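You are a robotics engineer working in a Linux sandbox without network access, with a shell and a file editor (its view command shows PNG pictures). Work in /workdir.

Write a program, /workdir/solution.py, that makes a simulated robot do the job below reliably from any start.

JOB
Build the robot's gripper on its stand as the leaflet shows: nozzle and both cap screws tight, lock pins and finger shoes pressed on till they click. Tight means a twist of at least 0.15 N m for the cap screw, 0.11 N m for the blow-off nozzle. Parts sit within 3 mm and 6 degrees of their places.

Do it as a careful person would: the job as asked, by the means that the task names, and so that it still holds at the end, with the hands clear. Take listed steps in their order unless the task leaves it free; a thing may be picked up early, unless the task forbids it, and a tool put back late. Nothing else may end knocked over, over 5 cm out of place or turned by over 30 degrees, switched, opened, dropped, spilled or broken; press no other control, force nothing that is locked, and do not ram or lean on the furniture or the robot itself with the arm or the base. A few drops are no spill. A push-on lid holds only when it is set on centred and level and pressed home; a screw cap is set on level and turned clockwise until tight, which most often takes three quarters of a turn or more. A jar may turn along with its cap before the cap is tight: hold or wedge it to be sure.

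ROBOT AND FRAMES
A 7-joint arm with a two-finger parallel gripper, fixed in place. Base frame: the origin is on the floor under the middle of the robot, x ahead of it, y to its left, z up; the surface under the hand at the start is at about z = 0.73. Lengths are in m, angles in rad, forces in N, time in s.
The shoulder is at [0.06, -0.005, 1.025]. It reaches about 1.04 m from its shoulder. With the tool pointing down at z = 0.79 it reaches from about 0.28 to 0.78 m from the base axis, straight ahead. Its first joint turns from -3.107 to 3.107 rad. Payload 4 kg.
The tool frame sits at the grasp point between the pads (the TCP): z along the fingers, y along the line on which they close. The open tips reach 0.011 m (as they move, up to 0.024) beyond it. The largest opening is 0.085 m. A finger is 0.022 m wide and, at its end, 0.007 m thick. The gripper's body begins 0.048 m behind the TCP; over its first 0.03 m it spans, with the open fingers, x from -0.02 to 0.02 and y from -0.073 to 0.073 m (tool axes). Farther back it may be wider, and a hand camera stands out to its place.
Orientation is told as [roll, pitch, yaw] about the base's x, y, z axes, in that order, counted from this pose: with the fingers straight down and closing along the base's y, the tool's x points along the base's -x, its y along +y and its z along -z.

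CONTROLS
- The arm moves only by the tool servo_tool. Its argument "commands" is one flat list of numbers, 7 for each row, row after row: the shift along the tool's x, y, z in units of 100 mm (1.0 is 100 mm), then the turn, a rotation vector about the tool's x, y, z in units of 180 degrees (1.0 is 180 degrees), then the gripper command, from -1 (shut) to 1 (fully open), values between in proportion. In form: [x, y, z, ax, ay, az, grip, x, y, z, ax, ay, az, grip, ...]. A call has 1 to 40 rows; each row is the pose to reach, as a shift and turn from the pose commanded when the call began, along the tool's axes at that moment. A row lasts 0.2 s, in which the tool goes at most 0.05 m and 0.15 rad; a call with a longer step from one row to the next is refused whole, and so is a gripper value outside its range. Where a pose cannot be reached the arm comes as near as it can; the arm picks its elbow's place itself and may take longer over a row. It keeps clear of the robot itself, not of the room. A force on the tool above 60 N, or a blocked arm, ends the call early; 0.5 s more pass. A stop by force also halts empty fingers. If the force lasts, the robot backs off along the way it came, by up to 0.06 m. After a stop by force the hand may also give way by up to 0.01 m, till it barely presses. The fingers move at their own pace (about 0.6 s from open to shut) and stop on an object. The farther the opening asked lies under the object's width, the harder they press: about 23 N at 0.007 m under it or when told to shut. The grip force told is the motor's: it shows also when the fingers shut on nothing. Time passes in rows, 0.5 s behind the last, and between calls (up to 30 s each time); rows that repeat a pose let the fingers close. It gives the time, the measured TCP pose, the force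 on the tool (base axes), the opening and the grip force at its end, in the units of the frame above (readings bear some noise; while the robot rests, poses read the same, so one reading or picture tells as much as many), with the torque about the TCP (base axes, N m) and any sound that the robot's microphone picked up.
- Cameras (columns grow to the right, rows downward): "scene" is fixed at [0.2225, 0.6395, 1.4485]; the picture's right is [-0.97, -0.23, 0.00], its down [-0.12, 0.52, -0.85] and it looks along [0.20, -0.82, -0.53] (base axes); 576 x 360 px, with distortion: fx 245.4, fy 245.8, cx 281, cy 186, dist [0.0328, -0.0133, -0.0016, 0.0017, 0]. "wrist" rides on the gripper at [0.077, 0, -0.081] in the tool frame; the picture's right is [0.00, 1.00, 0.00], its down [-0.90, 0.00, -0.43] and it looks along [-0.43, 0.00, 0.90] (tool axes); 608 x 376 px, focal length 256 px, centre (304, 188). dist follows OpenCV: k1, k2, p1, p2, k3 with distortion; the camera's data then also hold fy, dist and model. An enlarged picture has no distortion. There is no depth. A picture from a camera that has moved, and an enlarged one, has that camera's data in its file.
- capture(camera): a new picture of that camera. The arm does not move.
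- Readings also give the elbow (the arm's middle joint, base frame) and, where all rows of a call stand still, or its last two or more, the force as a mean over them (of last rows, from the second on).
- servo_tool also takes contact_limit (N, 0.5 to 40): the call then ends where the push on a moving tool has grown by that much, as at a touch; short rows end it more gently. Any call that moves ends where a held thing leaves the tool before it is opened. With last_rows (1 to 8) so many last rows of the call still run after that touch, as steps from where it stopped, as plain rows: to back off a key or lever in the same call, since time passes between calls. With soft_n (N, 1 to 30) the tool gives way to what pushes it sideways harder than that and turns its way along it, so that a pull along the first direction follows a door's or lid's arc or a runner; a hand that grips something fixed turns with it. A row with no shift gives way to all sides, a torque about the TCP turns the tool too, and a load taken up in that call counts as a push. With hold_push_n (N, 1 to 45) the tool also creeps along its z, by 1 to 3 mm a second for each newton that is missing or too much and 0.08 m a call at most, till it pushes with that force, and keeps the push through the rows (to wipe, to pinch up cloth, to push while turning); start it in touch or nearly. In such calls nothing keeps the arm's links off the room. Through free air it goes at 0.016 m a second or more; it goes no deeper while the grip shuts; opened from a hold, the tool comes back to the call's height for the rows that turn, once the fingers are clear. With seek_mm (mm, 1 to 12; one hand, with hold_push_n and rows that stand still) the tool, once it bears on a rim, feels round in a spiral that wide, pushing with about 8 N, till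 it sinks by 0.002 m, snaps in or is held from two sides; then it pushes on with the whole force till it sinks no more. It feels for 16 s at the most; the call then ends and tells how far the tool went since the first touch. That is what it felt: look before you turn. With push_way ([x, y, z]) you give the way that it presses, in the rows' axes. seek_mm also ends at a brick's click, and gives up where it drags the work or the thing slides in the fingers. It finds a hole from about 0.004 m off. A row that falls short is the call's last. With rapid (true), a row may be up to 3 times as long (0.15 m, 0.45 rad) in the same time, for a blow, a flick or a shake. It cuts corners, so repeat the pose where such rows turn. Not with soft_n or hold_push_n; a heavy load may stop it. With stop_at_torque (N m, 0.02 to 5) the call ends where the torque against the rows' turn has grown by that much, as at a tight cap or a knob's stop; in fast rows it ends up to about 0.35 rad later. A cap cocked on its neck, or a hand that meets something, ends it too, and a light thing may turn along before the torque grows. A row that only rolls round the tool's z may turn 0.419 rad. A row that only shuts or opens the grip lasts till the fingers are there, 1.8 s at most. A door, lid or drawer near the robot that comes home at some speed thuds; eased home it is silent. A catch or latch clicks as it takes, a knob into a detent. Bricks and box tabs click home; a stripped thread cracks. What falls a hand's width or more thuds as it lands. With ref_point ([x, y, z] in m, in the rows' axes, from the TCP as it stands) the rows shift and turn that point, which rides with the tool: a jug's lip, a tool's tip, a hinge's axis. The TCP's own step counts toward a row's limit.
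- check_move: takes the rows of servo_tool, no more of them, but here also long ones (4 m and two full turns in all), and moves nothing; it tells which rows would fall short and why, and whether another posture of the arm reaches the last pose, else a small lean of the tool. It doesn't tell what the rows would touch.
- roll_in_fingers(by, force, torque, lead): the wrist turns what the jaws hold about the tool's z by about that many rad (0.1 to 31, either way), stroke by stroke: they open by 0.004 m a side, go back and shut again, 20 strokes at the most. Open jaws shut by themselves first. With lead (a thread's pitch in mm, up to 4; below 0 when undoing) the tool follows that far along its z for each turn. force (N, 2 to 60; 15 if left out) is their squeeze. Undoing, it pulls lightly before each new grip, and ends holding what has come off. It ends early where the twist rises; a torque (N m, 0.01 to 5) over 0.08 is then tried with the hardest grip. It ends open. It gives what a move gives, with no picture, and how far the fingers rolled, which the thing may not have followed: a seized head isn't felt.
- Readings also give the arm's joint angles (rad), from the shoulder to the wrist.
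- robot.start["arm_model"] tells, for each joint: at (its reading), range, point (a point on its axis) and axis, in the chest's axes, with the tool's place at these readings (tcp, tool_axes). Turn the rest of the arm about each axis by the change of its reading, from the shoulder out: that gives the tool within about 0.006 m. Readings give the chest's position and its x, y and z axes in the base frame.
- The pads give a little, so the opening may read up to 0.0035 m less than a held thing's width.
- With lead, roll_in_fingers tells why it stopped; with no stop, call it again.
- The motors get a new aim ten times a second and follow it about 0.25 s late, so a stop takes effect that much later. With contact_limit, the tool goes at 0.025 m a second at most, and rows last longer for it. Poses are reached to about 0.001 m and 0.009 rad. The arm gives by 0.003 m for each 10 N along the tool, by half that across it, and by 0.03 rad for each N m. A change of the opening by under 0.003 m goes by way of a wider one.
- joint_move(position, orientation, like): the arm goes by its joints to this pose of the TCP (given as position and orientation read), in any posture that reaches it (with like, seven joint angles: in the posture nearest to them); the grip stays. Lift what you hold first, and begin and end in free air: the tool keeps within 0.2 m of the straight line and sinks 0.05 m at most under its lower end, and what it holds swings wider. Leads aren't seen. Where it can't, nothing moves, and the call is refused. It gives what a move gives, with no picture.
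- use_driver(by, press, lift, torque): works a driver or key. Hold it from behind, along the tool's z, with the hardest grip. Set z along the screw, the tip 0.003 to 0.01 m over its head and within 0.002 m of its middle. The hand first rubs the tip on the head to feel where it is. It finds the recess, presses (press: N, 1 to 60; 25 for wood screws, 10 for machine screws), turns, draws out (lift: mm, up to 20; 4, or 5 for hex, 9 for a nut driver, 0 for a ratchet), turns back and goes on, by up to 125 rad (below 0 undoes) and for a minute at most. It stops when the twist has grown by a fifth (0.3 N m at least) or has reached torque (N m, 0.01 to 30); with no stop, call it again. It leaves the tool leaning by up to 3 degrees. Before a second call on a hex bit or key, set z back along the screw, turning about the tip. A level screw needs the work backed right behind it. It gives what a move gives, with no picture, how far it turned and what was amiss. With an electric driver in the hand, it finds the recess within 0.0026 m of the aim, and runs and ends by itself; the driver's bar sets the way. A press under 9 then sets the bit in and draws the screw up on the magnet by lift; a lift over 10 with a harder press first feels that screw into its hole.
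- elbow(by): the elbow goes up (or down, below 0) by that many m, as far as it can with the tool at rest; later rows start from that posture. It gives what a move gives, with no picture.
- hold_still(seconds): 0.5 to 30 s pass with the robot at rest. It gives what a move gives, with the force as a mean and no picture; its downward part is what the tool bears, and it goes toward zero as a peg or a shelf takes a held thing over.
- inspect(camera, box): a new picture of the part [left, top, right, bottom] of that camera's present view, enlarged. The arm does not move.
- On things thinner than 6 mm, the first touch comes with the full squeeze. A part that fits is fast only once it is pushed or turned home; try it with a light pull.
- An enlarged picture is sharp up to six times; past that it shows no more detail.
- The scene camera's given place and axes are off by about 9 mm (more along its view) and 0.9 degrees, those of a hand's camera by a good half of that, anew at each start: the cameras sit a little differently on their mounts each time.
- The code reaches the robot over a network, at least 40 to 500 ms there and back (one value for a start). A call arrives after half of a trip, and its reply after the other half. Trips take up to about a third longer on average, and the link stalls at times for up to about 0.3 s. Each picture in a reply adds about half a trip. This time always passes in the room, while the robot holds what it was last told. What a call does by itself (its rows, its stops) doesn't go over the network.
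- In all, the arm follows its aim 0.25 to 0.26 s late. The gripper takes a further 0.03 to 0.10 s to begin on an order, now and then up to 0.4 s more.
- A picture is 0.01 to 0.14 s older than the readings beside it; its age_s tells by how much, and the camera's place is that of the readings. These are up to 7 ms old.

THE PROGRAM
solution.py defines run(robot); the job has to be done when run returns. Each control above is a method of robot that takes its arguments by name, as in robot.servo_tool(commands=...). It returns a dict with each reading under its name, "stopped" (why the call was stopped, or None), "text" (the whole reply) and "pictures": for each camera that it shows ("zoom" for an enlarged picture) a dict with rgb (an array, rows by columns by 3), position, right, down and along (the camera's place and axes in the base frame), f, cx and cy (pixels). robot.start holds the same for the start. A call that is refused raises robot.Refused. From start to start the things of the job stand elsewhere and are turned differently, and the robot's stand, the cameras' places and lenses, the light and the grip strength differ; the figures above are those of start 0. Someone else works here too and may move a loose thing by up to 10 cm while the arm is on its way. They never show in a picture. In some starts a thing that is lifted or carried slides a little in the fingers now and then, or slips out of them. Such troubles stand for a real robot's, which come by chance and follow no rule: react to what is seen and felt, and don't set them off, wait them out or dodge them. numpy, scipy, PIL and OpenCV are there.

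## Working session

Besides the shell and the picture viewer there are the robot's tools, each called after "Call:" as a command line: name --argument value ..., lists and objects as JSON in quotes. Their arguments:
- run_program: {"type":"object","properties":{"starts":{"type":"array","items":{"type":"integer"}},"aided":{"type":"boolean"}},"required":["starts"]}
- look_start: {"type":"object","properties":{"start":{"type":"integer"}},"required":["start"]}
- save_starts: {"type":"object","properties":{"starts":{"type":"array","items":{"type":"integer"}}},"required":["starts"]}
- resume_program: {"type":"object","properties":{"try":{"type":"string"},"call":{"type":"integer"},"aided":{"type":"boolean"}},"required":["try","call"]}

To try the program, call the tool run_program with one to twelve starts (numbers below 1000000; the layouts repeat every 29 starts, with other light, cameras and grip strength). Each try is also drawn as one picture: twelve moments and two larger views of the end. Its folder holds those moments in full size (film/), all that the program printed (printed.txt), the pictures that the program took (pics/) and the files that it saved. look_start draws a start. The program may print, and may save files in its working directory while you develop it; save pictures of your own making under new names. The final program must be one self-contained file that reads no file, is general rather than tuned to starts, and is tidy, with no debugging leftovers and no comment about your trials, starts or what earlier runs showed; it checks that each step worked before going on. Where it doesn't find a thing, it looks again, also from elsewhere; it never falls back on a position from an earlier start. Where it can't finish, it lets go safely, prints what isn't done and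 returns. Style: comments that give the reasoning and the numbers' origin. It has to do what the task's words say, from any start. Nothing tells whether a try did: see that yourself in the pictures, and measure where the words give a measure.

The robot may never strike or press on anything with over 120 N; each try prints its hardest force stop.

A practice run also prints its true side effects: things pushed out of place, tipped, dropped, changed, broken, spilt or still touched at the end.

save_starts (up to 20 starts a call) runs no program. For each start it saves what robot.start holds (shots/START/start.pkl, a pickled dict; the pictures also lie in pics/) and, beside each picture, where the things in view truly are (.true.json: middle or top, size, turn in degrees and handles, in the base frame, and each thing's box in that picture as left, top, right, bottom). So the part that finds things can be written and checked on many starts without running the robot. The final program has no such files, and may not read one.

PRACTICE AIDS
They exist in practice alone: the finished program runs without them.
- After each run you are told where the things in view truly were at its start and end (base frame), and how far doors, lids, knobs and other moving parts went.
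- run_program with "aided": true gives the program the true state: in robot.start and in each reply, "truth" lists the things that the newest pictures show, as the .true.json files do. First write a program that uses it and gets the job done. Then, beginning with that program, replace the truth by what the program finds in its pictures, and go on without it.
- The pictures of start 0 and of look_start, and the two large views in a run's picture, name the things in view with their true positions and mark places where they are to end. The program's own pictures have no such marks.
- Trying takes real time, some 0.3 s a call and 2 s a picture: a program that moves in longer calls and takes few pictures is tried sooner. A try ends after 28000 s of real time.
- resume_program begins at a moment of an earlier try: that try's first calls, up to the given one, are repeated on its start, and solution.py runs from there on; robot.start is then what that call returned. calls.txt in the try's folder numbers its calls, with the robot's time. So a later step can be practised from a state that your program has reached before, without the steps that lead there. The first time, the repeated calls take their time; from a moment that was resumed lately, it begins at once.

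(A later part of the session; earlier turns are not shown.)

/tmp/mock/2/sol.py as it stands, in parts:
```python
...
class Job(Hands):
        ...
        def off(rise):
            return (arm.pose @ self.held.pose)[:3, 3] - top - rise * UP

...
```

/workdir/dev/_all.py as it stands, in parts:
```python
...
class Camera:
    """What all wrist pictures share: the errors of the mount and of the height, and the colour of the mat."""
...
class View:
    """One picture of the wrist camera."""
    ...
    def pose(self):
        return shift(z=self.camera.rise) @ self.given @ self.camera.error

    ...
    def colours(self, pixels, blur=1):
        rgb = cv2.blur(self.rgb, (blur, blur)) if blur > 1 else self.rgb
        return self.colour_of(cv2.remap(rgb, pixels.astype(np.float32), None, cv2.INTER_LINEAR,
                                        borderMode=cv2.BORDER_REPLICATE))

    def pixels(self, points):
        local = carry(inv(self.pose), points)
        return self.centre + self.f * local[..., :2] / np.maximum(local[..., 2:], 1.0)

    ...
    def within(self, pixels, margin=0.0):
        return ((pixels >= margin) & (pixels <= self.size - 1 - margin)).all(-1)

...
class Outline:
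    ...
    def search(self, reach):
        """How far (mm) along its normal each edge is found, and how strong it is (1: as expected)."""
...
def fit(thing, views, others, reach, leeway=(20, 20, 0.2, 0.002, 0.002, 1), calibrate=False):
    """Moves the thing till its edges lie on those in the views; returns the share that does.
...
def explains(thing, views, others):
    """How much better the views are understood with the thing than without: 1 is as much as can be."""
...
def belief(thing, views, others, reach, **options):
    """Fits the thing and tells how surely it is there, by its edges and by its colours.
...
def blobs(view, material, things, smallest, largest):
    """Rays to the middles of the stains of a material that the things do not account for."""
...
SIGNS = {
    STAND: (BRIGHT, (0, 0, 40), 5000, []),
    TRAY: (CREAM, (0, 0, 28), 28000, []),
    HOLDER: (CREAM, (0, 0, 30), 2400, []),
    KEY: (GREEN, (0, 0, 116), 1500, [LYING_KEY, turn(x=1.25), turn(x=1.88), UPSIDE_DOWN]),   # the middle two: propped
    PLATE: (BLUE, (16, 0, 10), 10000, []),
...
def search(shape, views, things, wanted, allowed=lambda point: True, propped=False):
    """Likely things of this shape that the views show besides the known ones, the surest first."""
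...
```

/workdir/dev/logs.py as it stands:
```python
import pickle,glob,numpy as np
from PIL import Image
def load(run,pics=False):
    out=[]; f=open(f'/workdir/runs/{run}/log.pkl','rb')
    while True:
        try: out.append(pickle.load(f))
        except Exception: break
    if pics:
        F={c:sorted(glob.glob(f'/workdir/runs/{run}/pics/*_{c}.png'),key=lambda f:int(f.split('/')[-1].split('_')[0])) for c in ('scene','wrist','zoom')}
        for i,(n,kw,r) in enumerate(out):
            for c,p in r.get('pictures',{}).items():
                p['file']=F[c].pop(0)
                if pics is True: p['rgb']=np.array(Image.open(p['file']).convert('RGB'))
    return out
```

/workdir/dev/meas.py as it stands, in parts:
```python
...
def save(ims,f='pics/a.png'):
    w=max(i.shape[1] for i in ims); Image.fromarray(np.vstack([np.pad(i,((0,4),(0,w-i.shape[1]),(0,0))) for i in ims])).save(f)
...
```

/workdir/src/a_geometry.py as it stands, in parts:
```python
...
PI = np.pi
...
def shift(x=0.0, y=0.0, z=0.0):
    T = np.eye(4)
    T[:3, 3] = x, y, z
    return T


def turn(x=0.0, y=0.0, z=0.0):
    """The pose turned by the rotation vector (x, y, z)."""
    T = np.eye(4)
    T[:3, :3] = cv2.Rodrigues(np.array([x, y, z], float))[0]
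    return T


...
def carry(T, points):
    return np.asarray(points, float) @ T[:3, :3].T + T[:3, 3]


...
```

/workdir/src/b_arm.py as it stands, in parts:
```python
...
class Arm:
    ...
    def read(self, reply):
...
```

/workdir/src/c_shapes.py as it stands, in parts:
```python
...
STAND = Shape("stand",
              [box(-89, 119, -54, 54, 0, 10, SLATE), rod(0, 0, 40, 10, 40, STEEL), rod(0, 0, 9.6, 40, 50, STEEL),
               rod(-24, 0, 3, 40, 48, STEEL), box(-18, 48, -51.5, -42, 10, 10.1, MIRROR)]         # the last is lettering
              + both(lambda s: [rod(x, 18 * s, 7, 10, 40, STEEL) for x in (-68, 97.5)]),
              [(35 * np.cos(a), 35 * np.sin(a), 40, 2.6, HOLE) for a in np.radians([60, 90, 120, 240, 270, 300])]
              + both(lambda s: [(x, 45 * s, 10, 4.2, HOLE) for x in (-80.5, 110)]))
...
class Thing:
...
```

```bash
cd /workdir && cat src/f_hand.py
```

```text
# ---------------------------------------------------------------- looking and handling

PARTS = {PLATE: 1, BODY: 1, NOZZLE: 1, SHOE: 2, SENSOR: 2, PIN: 2, FINGER: 2, SCREW: 2, DOWEL: 2}


class Held(Thing):
    """A part in the fingers, with its pose in the tool's frame."""

    def __init__(self, part, pose, centre, width, opening):
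        super().__init__(part.shape, pose)
        self.part, self.centre, self.width, self.opening = part, centre, width, opening

    @property
    def grips(self):
        return Grips(self.centre, [inv(self.pose)], [self.width], [0.0])


def alike(pose, thing):
    """The key looks the same turned by half a turn; of the two poses, the one nearer to the thing's."""
    return pose @ turn(z=PI) if thing.shape is KEY and pose[:3, 0] @ thing.pose[:3, 0] < 0 else pose


class Eyes:
    """Finds the things with the wrist camera and keeps their places."""

    def __init__(self, robot):
        self.robot, self.arm = robot, Arm(robot)
        self.lens = robot.start["pictures"]["wrist"]
        self.camera = None
        self.things = []        # all that stands somewhere
        self.loose = []         # the parts among them that are still to be mounted
        self.held = None
        self.lost = None        # a part that has fallen or been moved, and is not yet found
        self.random = np.random.default_rng(0)

    def others(self, thing):
        return [t for t in self.things if t is not thing]

    def forget(self, part):
        self.things, self.loose = self.others(part), [t for t in self.loose if t is not part]

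    def go(self, T, opening=None):
        """Takes the tool through the air to T."""
        arm = self.arm
        for _ in range(3):
            widest = arm.width if self.held else max(opening or 0, arm.width)
            poses = path(arm.aim, T, arm.joints[6], widest, self.held, self.things)
            if poses is None:
                raise Trouble("there is no free way for the hand")
            arrived = arm.follow(poses + [T, T], opening)
            self.feel()
            if arm.raise_elbow(0.45 if arrived else 0.1):
                arrived = arrived and arm.move(T, rest=2)
            if arrived:
                return
        raise Trouble(f"the arm did not get there ({arm.stopped or 'it fell short'})")

    def feel(self):
        """Checks that what was in the hand still is."""
        if self.held and self.arm.width < self.held.opening - 4:
            part = self.lost = self.held.part
            part.pose, self.held = self.arm.pose @ self.held.pose, None
            raise Trouble(f"the {part.shape.name} has left the fingers")

    def shoot(self, points=None, margin=0.0):
        """A picture from where the camera is: all of it, or enlarged round the points."""
        if points is None:
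            picture = self.robot.capture(camera="wrist")["pictures"]["wrist"]
        else:
            local = carry(inv(self.arm.pose @ Camera.MOUNT @ self.camera.error), points)
            depth, size = np.maximum(local[:, 2:], 40), np.array(self.lens["rgb"].shape[1::-1])
            pixels = (self.lens["cx"], self.lens["cy"]) + self.lens["f"] * local[:, :2] / depth
            border = max(margin * self.lens["f"] / depth.mean(), 8)
            low = np.clip(pixels.min(0) - border, 0, size - 40)
            high = np.clip(pixels.max(0) + border, low + 40, size)
            picture = self.robot.inspect(camera="wrist", box=[int(x) for x in (*low, *high)])["pictures"]["zoom"]
        self.camera = self.camera or Camera(picture["rgb"])
        return View(picture, self.camera, self.arm.width)

    def look(self, point, points, distance, lean=(0, 0, 0), up=None, margin=0.0):
        """Goes to look at a point and gives the view in a list, which is empty if there is no way to."""
        up = unit((point - SHOULDER) * (1, 1, 0)) if up is None else up
        for T in view_poses(point, distance, np.array(lean), up):
            if clearance(Thing(hand_shape(WIDEST, WIDEST), T), self.things) >= 25:
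                self.go(T, WIDEST)
                return [self.shoot(points, margin)]
        return []

    def explore(self):
        """Finds the stand, the camera's error, and all the other things."""
        self.things, self.loose = [], []
        for azimuth in (-0.3, 0.4, -1.0, 1.1):
            outward = np.array([np.cos(azimuth), np.sin(azimuth), 0])
            T = next(view_poses(SHOULDER * (1, 1, 0) + BENCH * UP + 600 * outward, 520, np.zeros(3), outward))
            if not self.camera:
                self.arm.unfold(T)
            self.go(T, WIDEST)
            found = search(STAND, [self.shoot()], [], 1)
            if found and found[0].belief > 0.4:
                break
        else:
            raise Trouble("the stand is not to be seen")
        self.stand = found[0]
        self.things.append(self.stand)
        views = self.calibrate()
        self.things.append(find_leaflet(views, self.stand, self.things))
        self.tray, self.key, self.holder = (self.find(shape, views) for shape in (TRAY, KEY, HOLDER))
        self.key_home = frame(self.key.pose[:3, 0], UP, carry(self.holder.pose, (0, 0, 34 - KEY_DEPTH)))
        # A part that stays hidden might be built over, so there are further looks from other places.
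        for again in range(3):
            missing = {shape: count - sum(t.shape is shape for t in self.loose) for shape, count in PARTS.items()}
            if again and any(missing.values()):
                views = self.survey(vary=True)
            for shape, count in missing.items():
                self.loose += self.discover(shape, views, count)

    def calibrate(self):
        """Finds how the camera sits on its mount, from views of the stand that differ in all ways.

        Only views with the stand off their middle tell the camera's roll from the stand's turn, so
        a wide view and those of a survey count too. All of them are returned, the wide one first.
        """
        X, Y = self.stand.pose[:3, 0], self.stand.pose[:3, 1]
        close, offsets, leeway = [], [], (20, 20, 5, 0.002, 0.002, 1)
        for distance, lean, up in ((340, 0.6 * Y, Y), (260, 0.35 * X, Y + 2 * X), (420, 0 * X, Y + 2 * X),
                                   (300, 0 * X, Y), (260, -0.35 * X, Y - 2 * X), (280, -0.35 * Y, Y)):
            for view in self.look(self.stand.middle, carry(self.stand.pose, STAND.corners), distance, lean, up, 18):
                close.append(view)
                offsets.append((view.hand.pose - self.arm.pose)[:3, 3])
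        fit(self.stand, close, [], 14, leeway, calibrate=True)
        views = self.look(carry(self.stand.pose, (0, 190, 0)), None, 520, up=Y) + self.survey()
        if [fit(self.stand, close + views, [], reach, leeway, calibrate=True) for reach in (5, 2)][-1] < SURE:
            raise Trouble("the views of the stand do not agree")
        # The tool's readings, the camera's places and the bench's height differ by a millimetre or so.
        rise = (BENCH - self.stand.pose[2, 3]) * UP
        self.stand.pose = frame(self.stand.pose[:3, 0], UP, self.stand.pose[:3, 3] + rise)
        self.camera.rise += rise[2]
        self.arm.rebase(np.mean(offsets, axis=0) + rise)
        return views + close

    def survey(self, spots=None, vary=False):
        """Views from above of these spots, or of all the bench round the stand; each overlaps the next by half."""
        if spots is None:
            spots = carry(self.stand.pose, [(x, y, 0) for row, y in enumerate((250, 90, -70, -230))
                                            for x in (-360, -160, 40, 240, 440)[::(-1) ** row]])
        field = np.array([(-210, -125, 0), (210, -125, 0), (210, 125, 0), (-210, 125, 0)]) @ self.stand.pose[:3, :3].T
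        offset, lean = self.random.uniform(-1, 1, (2, 3)) * ((70, 70, 0), (0.3, 0.3, 0)) * vary
        return [view for spot in spots + offset
                for view in self.look(spot, spot + field, 440 - 50 * vary, lean, self.stand.pose[:3, 1])]

    def discover(self, shape, views, wanted, near=None):
        """Up to so many new things of a shape. Doubtful ones count only after a close look."""
        def allowed(point):
            # The job's things lie within half a metre of the stand, unless they have been moved or dropped.
            return any(np.linalg.norm((point - centre)[:2]) < radius
                       for centre, radius in ((self.stand.pose[:3, 3], 520), (near, 200)) if centre is not None)

        kept = []
        for thing in search(shape, views, self.things, wanted, allowed)[:wanted + 3] if wanted else ():
            if len(kept) < wanted and all(np.linalg.norm(t.middle - thing.middle) > shape.radius / 2 for t in kept):
                others = list(self.things)
                self.things.append(thing)
                resting_pose = supported(thing, others)
                if thing.belief > SURE and thing.upright and gap(resting_pose, thing.pose)[0] < 4:
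                    thing.pose = resting_pose
                    kept.append(thing)
                # A part that seems to float is a pattern on some other thing.
                elif self.examine(thing) and (shape not in PARTS or clearance(thing, others, 4) < 4
                                              or thing.belief > 0.65):
                    kept.append(thing)
                else:
                    self.forget(thing)
        return kept

    def find(self, shape, views=(), near=None):
        """A new thing of a shape: from these views, else round the point near, else anywhere."""
        found = self.discover(shape, views, 1)
        if not found and near is not None:
            diagonal = self.stand.pose[:3, 0] + self.stand.pose[:3, 1]
            spots = near * (1, 1, 0) + BENCH * UP + np.outer((-60, 0, 60), diagonal)
            found = self.discover(shape, self.survey(spots), 1, near)
        found = found or self.discover(shape, self.survey(vary=True), 1, near)
        if not found:
            raise Trouble(f"the {shape.name} is not to be seen")
        return found[0]

    def close_views(self, thing, choice=0):
        """A view of the thing from above, and one from the side that hides least of it (choice 1: the other side)."""
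        middle, corners = thing.middle, carry(thing.pose, thing.shape.corners)
        distance, outward = 170 + 1.2 * thing.shape.radius, unit((middle - SHOULDER) * (1, 1, 0))
        points = thing.skin()[::7]

        def hidden(lean):
            eye = middle - unit(lean - UP) * distance
            return np.mean(cast(self.others(thing), eye, unit(points - eye))[0] < np.linalg.norm(points - eye, axis=1))

        side = sorted((0.55 * np.cross(UP, outward) * s + 0.15 * outward for s in (1, -1)), key=hidden)[choice]
        return [view for lean in (0 * side, side) for view in self.look(middle, corners, distance, lean, margin=16)]

    def measure(self, thing, views, others, rise=4.0):
        """Fits a thing that is about where it was thought to be, and up to rise higher or lower; it may lean."""
        axis = thing.pose[:3, abs(thing.pose[2, :3]).argmax()]
        level, upward = abs(axis[2]) > 0.99, axis * np.sign(axis[2])
        squared = pivot(thing.middle, unit(np.cross(upward, UP)) * angle_between(upward, UP)) @ thing.pose
        tries = []
        for tilt, pose in ((0.002, squared), (0.1, thing.pose))[not level:]:
            trial = Thing(thing.shape, pose, thing.placed)
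            score = belief(trial, views, others, 4, leeway=(20, 20, rise, tilt, tilt, 1))
            # Resting straight is exact where it holds, so a lean has to be plain to be believed.
            doubt = 0.08 + (abs(trial.pose[2, :3]).max() > np.cos(0.035))
            tries.append((score - doubt * (level and tilt == 0.1), score, trial.pose))
        _, thing.belief, thing.pose = max(tries, key=lambda t: t[0])

    def measure_at_rest(self, thing, views, others):
        """Fits a loose thing. What is under it tells its height better than the views do, unless it is propped up."""
        self.measure(thing, views, others)
        resting_thing = Thing(thing.shape, supported(thing, others), thing.placed)
        sunk = (resting_thing.pose - thing.pose)[2, 3]
        self.measure(resting_thing, views, others, rise=0.05)
        handicap = 0.7 if abs(sunk) < 2.5 or (sunk > 0 and thing.upright) else 1
        if impossible(thing, others) or resting_thing.belief > thing.belief * handicap:
            thing.pose, thing.belief = resting_thing.pose, resting_thing.belief * (not impossible(resting_thing, others))

    def examine(self, thing):
        """Looks closely at a loose thing and puts its pose right; tells whether it is there."""
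        others = self.others(thing)
        for _ in range(2):
            aim, views = thing.middle, self.close_views(thing)
            self.measure_at_rest(thing, views, others)
            for rival in search(thing.shape, views, others, 1, propped=True)[:1] if thing.belief < 0.6 else ():
                if np.linalg.norm(rival.middle - thing.middle) < 40:
                    self.measure_at_rest(rival, views, others)
                    if rival.belief > thing.belief:
                        thing.pose, thing.belief = alike(rival.pose, thing), rival.belief
            if np.linalg.norm(thing.middle - aim) < 12:     # else the views may have cut it off
                break
        if thing.shape is SHOE and thing.belief > 0.35:
            self.find_hollow(thing, views)
        return thing.belief > 0.35

    def find_hollow(self, shoe, views):
        """A shoe is nearly a cube: finds which side it rests on, and by a look at one end, which end is its foot."""
        for rival in [Thing(SHOE, shoe.pose @ pivot(SHOE.middle, axis * PI / 2)) for axis in np.eye(3)]:
            self.measure_at_rest(rival, views, self.others(shoe))
            if rival.belief > shoe.belief + 0.05:
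                shoe.pose, shoe.belief = rival.pose, rival.belief
        poses = shoe.pose, shoe.pose @ shift(z=19) @ UPSIDE_DOWN
        for pose, reverse in (poses, poses[::-1]):
            foot, inward = pose[:3, 3], pose[:3, 2]
            if abs(inward[2]) < 0.5:
                views = self.look(foot, carry(pose, SHOE.corners), 200, 0.9 * inward, margin=10)
            for view in views:
                eye = view.pose[:3, 3]
                free = cast(self.others(shoe), eye, unit(foot - eye)[None])[0][0] > np.linalg.norm(foot - eye)
                if free and unit(foot - eye) @ inward > 0.3:
                    shoe.pose = pose if hollow(pose, view) else reverse
                    return


class Hands(Eyes):
    """Takes parts up and sets them down."""

    def fetch(self, part, goal=None):
        """Takes a part in hand with a grip that suits the station that goal(things) gives, or any parking place.

        Returns the station and the grip. On the way the part may be set down and gripped anew.
        """
        misses = 0
        for _ in range(10):
            if misses > 3:
                break
            if not self.examine(part):
                self.find_again(part)
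            others = self.others(part)
            station = goal and goal(others)
            # Every third miss gives a grip of another kind its chance.
            hops = misses % 3 < 2 and plan(resting(part, others), station, self)
            last = hops and len(hops) == 1
            if not hops and (misses or not part.on_its_head):
                hops = rescue(part, others, station, self)
            if not hops or not self.pick(part, *hops[0][:2]):
                misses += 1
                if not hops or misses == 3:
                    self.nudge(part)
                continue
            _, grip, end = hops[0]
            if last:
                return end, grip
            self.lower(end, grip)
            self.release(end, grip)
            misses = 0
        raise Trouble(f"the {part.shape.name} could not be taken up")

    def nudge(self, part):
        """Pushes a part that cannot be gripped where it is to some other place."""
        arm, stroke = self.arm, sweep(part, self.others(part), self.random)
        if stroke:
            start, end, opening = stroke
            self.go(start @ shift(z=-HOVER), opening)
            if arm.move(start, step=4, contact_limit=4):
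                arm.move(end, step=2, contact_limit=8)
                arm.move(shift(*3 * unit((start - end)[:3, 3])) @ arm.aim)
            arm.move(arm.aim @ shift(z=-HOVER), step=8, contact_limit=10)

    def find_again(self, part):
        """Looks for a part that is no longer where it was."""
        self.lost, self.things = part, self.others(part)
        found = self.find(part.shape, near=part.middle)
        part.pose, part.placed = alike(found.pose, part), False
        self.lost, self.things = None, self.others(found) + [part]
        self.examine(part)

    def reach(self, part, station, grip):
        """Brings the open fingers round a part. Gives the pose that they will leave it in, or None."""
        arm, (pose, tool, opening) = self.arm, station.choice(grip)
        self.go(tool @ shift(z=-HOVER), opening)
        # A last look, since someone may have moved the part while the arm was on its way.
        view = self.shoot(carry(part.pose, part.shape.corners), 10)
        outline = Outline(part, view, station.things)
        if len(outline.points) > 15 and outline.agreement() < 0.15:
            return None
        arm.move(tool @ shift(z=-25), step=12, contact_limit=6)
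        if arm.settle(tool @ shift(z=-20), contact_limit=6):
            if arm.follow([tool @ shift(z=-back) for back in (15, 11, 8, 6, 4, 2, 1, 0, 0, 0)], contact_limit=6):
                if gap(arm.pose, tool)[0] > 1.2:
                    arm.aim = arm.pose
                    arm.move(tool, rest=2, contact_limit=6)
        if gap(arm.pose, tool)[0] < 3:
            return pose
        arm.move(tool @ shift(z=-HOVER), step=12)
        return None

    def pick(self, part, station, grip):
        """Grips a part and lifts it free; tells whether that worked."""
        arm, grips, opening = self.arm, station.grips, station.choice(grip)[2]
        pose = self.reach(part, station, grip)
        if pose is None:
            return False
        arm.follow([arm.aim], 0)
        if grips.width[grip] - 4 < arm.width < opening - 2:
            in_hand = self.squared(inv(arm.pose) @ pose, grips, grip)
            self.held = Held(part, in_hand, grips.centre, grips.width[grip], arm.width)
            self.things = self.others(part)
            lifted = arm.move(shift(*station.way * (station.depth + 8)) @ arm.aim, step=5, contact_limit=20)
            self.feel()
            if lifted:
                return True
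        self.let_go(opening)
        return False

    @staticmethod
    def squared(seen, grips, grip):
        """A part's pose in the shut fingers: they centre and square it, and leave it three freedoms of six."""
        planned = inv(grips.poses[grip])
        centre = carry(planned, grips.centre)
        offset = (carry(seen, grips.centre) - centre) * (1, 0, 1)
        return shift(*offset) @ pivot(centre, rotation_vector(seen @ inv(planned)) * (0, 1, 0)) @ planned

    def check_hold(self):
        """Looks whether the part has slid down in the fingers, and allows for it."""
        held = self.held
        view = self.shoot(carry(self.arm.pose @ held.pose, held.shape.corners), 10)
        tool = view.hand.pose
        part = Thing(held.shape, tool @ held.pose)
        agreement = fit(part, [view], self.things, 5, (0.1, 0.1, 5, 0.003, 0.003, 0.003))
        slide = (part.pose - tool @ held.pose)[2, 3]
        # One view places a small part to some 2 mm, so less than that is no slide.
        if agreement > 0.4 and slide < -2:
            held.pose = inv(tool) @ shift(z=slide) @ tool @ held.pose

    def sight_tip(self):
        """Finds the held key's tip, which a small pivot in the fingers moves far.

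        One view cannot tell its height from its place, so it first touches the tray.
        """
        arm, held, tray = self.arm, self.held, self.tray
        spots = carry(tray.pose, np.mgrid[-70:71:10, 30:51:10, 28:29].reshape(3, -1).T)
        room = np.minimum(np.min([t.distance(spots) for t in self.others(tray)], axis=0), 40)
        spots = spots[np.argsort(np.linalg.norm(spots - tray.middle, axis=1) / 100 - room)]
        stations = (Station(KEY, shift(*spot), 0, self.things, spins=12, grips=held.grips) for spot in spots[:6])
        station = next((s for s in stations if s.suits(0)), None)
        if station is None:
            return
        pose, tool, _ = station.choice(0)
        self.go(shift(z=25) @ tool)
        arm.move(shift(z=-10) @ tool, step=1.5, contact_limit=2)
        arm.press(-UP, 2, 4)
        self.feel()
        held.pose = held.pose @ shift(z=-self.height(station))
        arm.move(shift(z=25) @ arm.aim, rest=2)
        self.feel()
        view = self.shoot((arm.pose @ held.pose)[None, :3, 3], 18)
        tip = find_tip(view.hand.pose @ held.pose, view)
        if tip is not None:         # the key has pivoted about its handle
            tip = carry(inv(view.hand.pose), tip)
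            held.pose = frame(held.pose[:3, 0], carry(held.pose, HOLDS[KEY][0]) - tip, tip)

    def tap(self, part, force):
        """Pushes on a part's top with the shut fingers; tells how much higher it is than its pose has it."""
        arm = self.arm
        station = Station(part.shape, part.pose, 0, self.others(part), usual_grips(part.shape).straight)
        tool = station.choice(best_grip(station))[1]
        tool = shift(z=part.skin()[:, 2].max() + tip_reach(0) - tool[2, 3]) @ tool
        self.go(shift(z=15) @ tool, 0)
        arm.move(shift(z=-10) @ tool, step=1.5, contact_limit=3)
        arm.press(-UP, force, 4 + force // 4)
        rise = (arm.pose - tool)[2, 3]
        arm.move(shift(z=30) @ arm.aim, step=10)
        return rise

    def height(self, station):
        """How far the held part still is from a station."""
        return ((self.arm.pose @ self.held.pose) - station.pose)[:3, 3] @ station.way

    def lower(self, station, grip):
        """Brings the held part down to a station, into its hole if it has one."""
        arm, pose, way, depth = self.arm, station.choice(grip)[0], station.way, station.depth

        def tool(height):
            return shift(*way * height) @ pose @ inv(self.held.pose)

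        if self.held.shape is KEY and depth:
            self.sight_tip()
        self.go(tool(depth + 20))
        if self.held.shape is not KEY:
            self.check_hold()
        arm.move(tool(depth + 5), step=6, contact_limit=5)
        arm.settle(tool(depth + 5), contact_limit=5)
        # Short rows keep the first touch gentle; the chamfers lead a part in from about half a mm off.
        arm.move(tool(-3), step=1.5, contact_limit=7)
        self.feel()
        entered = max(3.5, depth - 5) if depth else 6.0
        if depth and self.height(station) > entered:
            arm.press(-way, 5, 6)
        if depth and self.height(station) > entered:
            arm.press(-way, 10, 2, seek_mm=4)
        self.feel()
        if self.height(station) > entered:
            raise Trouble(f"the {self.held.shape.name} stays {self.height(station):.0f} mm above its place")
        if depth > 6 and self.height(station) < -6:
            raise Trouble(f"the {self.held.shape.name} has gone down beside its place")
        if depth > 6 and self.height(station) > 3:
            arm.press(-way, 10, 8)

    def let_go(self, opening):
        """Opens the fingers and draws them back."""
        arm = self.arm
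        if self.held:
            self.held.part.pose, self.held.part.placed = arm.pose @ self.held.pose, True
            self.things.append(self.held.part)
        self.held = None
        if arm.force[2] > 3:            # else the arm would spring forward as the fingers open
            arm.move(shift(z=GIVE * (arm.force[2] - 2)) @ arm.aim, rest=1)
        arm.follow([arm.aim], opening)
        arm.move(arm.aim @ shift(z=-HOVER), step=12, contact_limit=15)

    def release(self, station, grip):
        """Lets go at a station; in a hole of the tray the part slides to the bottom."""
        part = self.held.part
        self.let_go(station.choice(grip)[2])
        if station.depth and self.tray.distance(station.pose[None, :3, 3])[0] < 0:
            part.pose = supported(Thing(part.shape, station.choice(grip)[0]), [self.tray])

    def set_down(self):
        """Parks the held part: upright if the grip allows, else on the bench as it hangs."""
        held = self.held
        hanging, spots = self.arm.pose @ held.pose, free_spots(held.shape, self.stand, self.things)
        hanging[:3, 3] = 0
        for stations in (parking(held.shape, self, self.things, grips=held.grips),
                         on_the_bench(held.shape, hanging, spots, self.things, spins=1, grips=held.grips)):
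            for station in sorted(stations, key=lambda s: s.cost.min()):
                if station.suits(0):
                    self.lower(station, 0)
                    return self.release(station, 0)
        raise Trouble(f"there is no place to set the {held.shape.name} down")

    def free_hand(self):
        """After trouble: sets down what is held and takes the hand up, as far as that can be done."""
        arm = self.arm
        for _ in range(3):
            try:
                arm.aim = arm.pose
                if not self.held:
                    return self.let_go(min(arm.width + 8, WIDEST))
                arm.move(shift(z=25) @ arm.aim, step=3, contact_limit=20)
                self.feel()
                return self.set_down()
            except (Trouble, self.robot.Refused):
                pass
        # With no way to a free place, the part goes straight down till it bears on something.
        arm.move(shift(z=BENCH - arm.pose[2, 3]) @ arm.pose, step=3, contact_limit=5)
        self.let_go(min(arm.width + 8, WIDEST))
```

```bash
cd /workdir && cat dev/off.py; cat dev/build.py; cat runs/032_start207/pics/004_wrist.json; head -12 runs/032_start207/calls.txt | cut -c1-200; ls dev
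```

```text
"""offline: source + a run's state + its pictures"""
import os; os.environ['OMP_NUM_THREADS']='1'
import sys,glob; sys.path.insert(0,'/workdir/dev')
import logs
from PIL import Image
exec(''.join(open(f).read() for f in sorted(glob.glob('/workdir/src/*.py')))+open('/workdir/dev/record.py').read()+open('/workdir/dev/t_job.py').read())
REC=None
np.set_printoptions(suppress=True,precision=2,linewidth=200)
def state(run,k):
    f=sorted(glob.glob(f'/workdir/runs/{run}/state{k:02d}_*.pkl'),key=lambda f:int(f.split('_')[-1][:-4]))[0]
    job=Job.__new__(Job); job.__dict__=Un(open(f,'rb')).load()[1]; return job
def views_of(L,job,idx):
    out=[]
    for i in idx:
        for p in L[i][2].get('pictures',{}).values():
            q=dict(p,rgb=np.array(Image.open(p['file']).convert('RGB'))); v=View(q,job.camera,L[i][2].get('gripper_width',.085)*1000); v.i=i; out.append(v)
    return out
def drawn(view,things,size=None):
    im=view.rgb.copy()
    for t in things:
        o=Outline(t,view,[])
        for u,v in view.pixels(carry(t.pose,o.points)): cv2.circle(im,(int(round(u)),int(round(v))),1,(255,0,255),-1)
    return im
"""usage: build.py [extra files]; no extras -> final program"""
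import sys,glob
ex=sys.argv[1:]
out=''.join(open(f).read() for f in sorted(glob.glob('/workdir/src/*.py')))
if ex: out+=open('/workdir/dev/record.py').read()+''.join(open(f).read() for f in ex)
open('/workdir/solution.py','w').write(out.rstrip()+'\n')
{"position": [0.6325, -0.1769, 1.2499], "right": [-0.293, -0.9561, 0.0061], "down": [-0.9449, 0.2906, 0.1508], "along": [-0.146, 0.0384, -0.9885], "f": 256.5, "cx": 304.0, "cy": 188.0, "age_s": 0.1}1 6.4 s joint_move
2 8.5 s servo_tool
3 8.9 s capture
4 13.2 s servo_tool
5 13.6 s capture
6 19.5 s servo_tool
7 19.9 s capture
8 26.9 s servo_tool
9 27.2 s capture
10 28.5 s servo_tool
11 31.2 s servo_tool
12 36.3 s servo_tool
_all.py
base.py
build.py
c1.py
cal.pkl
cal0.py
col.npy
common.py
d0.npy
e1.py
e2.py
e3.py
e4.py
e5.py
e6.py
e7.py
e8.py
e9.py
ed.py
k0.py
k1.py
logs.py
m1.py
m2.py
m3.py
m4.py
meas.py
mock.py
mont.py
o.py
off.py
p1.py
p2.py
p3.py
p4.py
p5.py
pic.py
prof.py
q1.py
q10.py
q11.py
q12.py
q13.py
q2.py
q3.py
q5.py
q6.py
q7.py
q8.py
q9.py
record.py
show.py
stats.py
t_air.py
t_job.py
t_k1.py
t_k2.py
t_q.py
t_scen.py
t_survey.py
tile.py
tr.sh
u1.py
u2.py
v1.py
v10.py
v2.py
v3.py
v3n.py
v4.py
v5.py
v6.py
v7.py
v8.py
v9.py
```

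```bash
cd /workdir && cat > dev/r1.py <<'E'
exec(open('/workdir/dev/off.py').read())
import json
def pic(f):
    d=json.load(open(f[:-4]+'.json')); d['rgb']=np.array(Image.open(f).convert('RGB')); return d
run=sys.argv[1]
fs=[f for f in sorted(glob.glob(f'/workdir/runs/{run}/pics/*_wrist.png')) if '/000_' not in f][:4]
cam=Camera(pic(fs[0])['rgb']); print('gain',cam.gain)
ims=[]
for f in fs:
    v=View(pic(f),cam,85)
    print(f[-14:], 'exp',v.exposure)
    mat,_,area,_=SIGNS[STAND]
    for ray,size,cut in blobs(v,mat,[],area/20,area*20):
        eye=v.pose[:3,3]; print('  blob',(eye+ray*(770-eye[2])/ray[2]),round(size),cut)
    found=search(STAND,[v],[],1); print('  found',[(t.pose[:3,3],round(t.belief,2)) for t in found])
    st=Thing(STAND,shift(615,95,730)@turn(z=-PI/2))
    px=v.pixels(carry(st.pose,[(12,12,40),(-12,12,40),(-12,-12,40),(12,-12,40)]))
    if v.within(px).all():
        print('  top colours',v.colours(px[None])[0])
        print('  belief at truth',belief(st,[v],[],10,leeway=(20,20,4,.002,.002,1)),st.pose[:3,3],fit(st,[v],[],3),explains(st,[v],[]))
    ims.append(v.rgb)
Image.fromarray(np.vstack([np.hstack(ims[:2]),np.hstack(ims[2:])])).save('/workdir/pics/r1.png')
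E
python3 dev/r1.py 032_start207
```

```text
gain [1.01 0.99 1.03]
/004_wrist.png exp 0.015706539154052734
  blob [906.31  85.94 770.  ] 324 False
  blob [904.62 192.36 770.  ] 331 False
  blob [ 652.31 -272.17  770.  ] 1765 False
  blob [ 612.46 -134.06  770.  ] 6810 False
  blob [624.43  -4.78 770.  ] 547 False
  blob [605.67 109.04 770.  ] 12214 False
  blob [588.67  -3.86 770.  ] 559 False
  blob [521.84 -21.3  770.  ] 1918 False
  found []
  top colours [[ 0.02 -0.01  0.83]
 [ 0.02 -0.    0.87]
 [ 0.02 -0.01  0.87]
 [ 0.02 -0.02  0.7 ]]
  belief at truth 0.7520860020601533 [609.77  95.64 725.26] 0.7513583266574223 0.7288944
/007_wrist.png exp -0.013846397399902344
  blob [902.82 161.66 770.  ] 409 True
  blob [1016.7  -106.76  770.  ] 353 True
  blob [624.49 161.56 770.  ] 405 False
  blob [605.23  94.37 770.  ] 7516 False
  blob [588.01 161.62 770.  ] 414 False
  blob [625.24   0.01 770.  ] 337 False
  blob [463.29 333.86 770.  ] 274 False
  blob [606.27 -48.42 770.  ] 1533 False
  blob [589.81  -0.84 770.  ] 430 False
  blob [ 628.55 -105.85  770.  ] 1465 False
  blob [ 666.9  -239.06  770.  ] 278 False
  blob [593.48 -96.02 770.  ] 281 False
  blob [ 598.35 -128.74  770.  ] 758 False
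  blob [537.52   5.43 770.  ] 283 False
  found []
  top colours [[-0.    0.01  0.39]
 [-0.    0.02  0.41]
 [ 0.02 -0.    0.16]
 [ 0.01  0.02  0.36]]
  belief at truth 0.7687230234863965 [608.58  97.74 722.93] 0.7704248823972877 0.88223624
/010_wrist.png exp 0.04114944487810135
  blob [ 635.45 -278.85  770.  ] 266 False
  blob [ 590.42 -132.73  770.  ] 2568 False
  blob [ 622.38 -135.23  770.  ] 450 False
  blob [709.45 111.83 770.  ] 317 False
  found []
  top colours [[ 0.04 -0.11 -1.1 ]
 [ 0.04 -0.13 -1.05]
 [ 0.02 -0.13 -1.03]
 [ 0.07 -0.11 -1.11]]
  belief at truth 0.6872740441489826 [605.93  98.93 729.94] 0.6886733888724598 0.75400215
/013_wrist.png exp 0.09545230865478516
  blob [453.82 343.71 770.  ] 276 False
  blob [709.01 190.96 770.  ] 350 False
  blob [609.21  97.75 770.  ] 303 False
  found []
  top colours [[ 0.01 -0.06 -0.1 ]
 [ 0.02 -0.04 -0.1 ]
 [ 0.03 -0.04 -0.43]
 [ 0.02 -0.03 -0.11]]
  belief at truth 0.21722414779696828 [609.02  97.05 729.72] 0.23651052674015205 0.3546262
```

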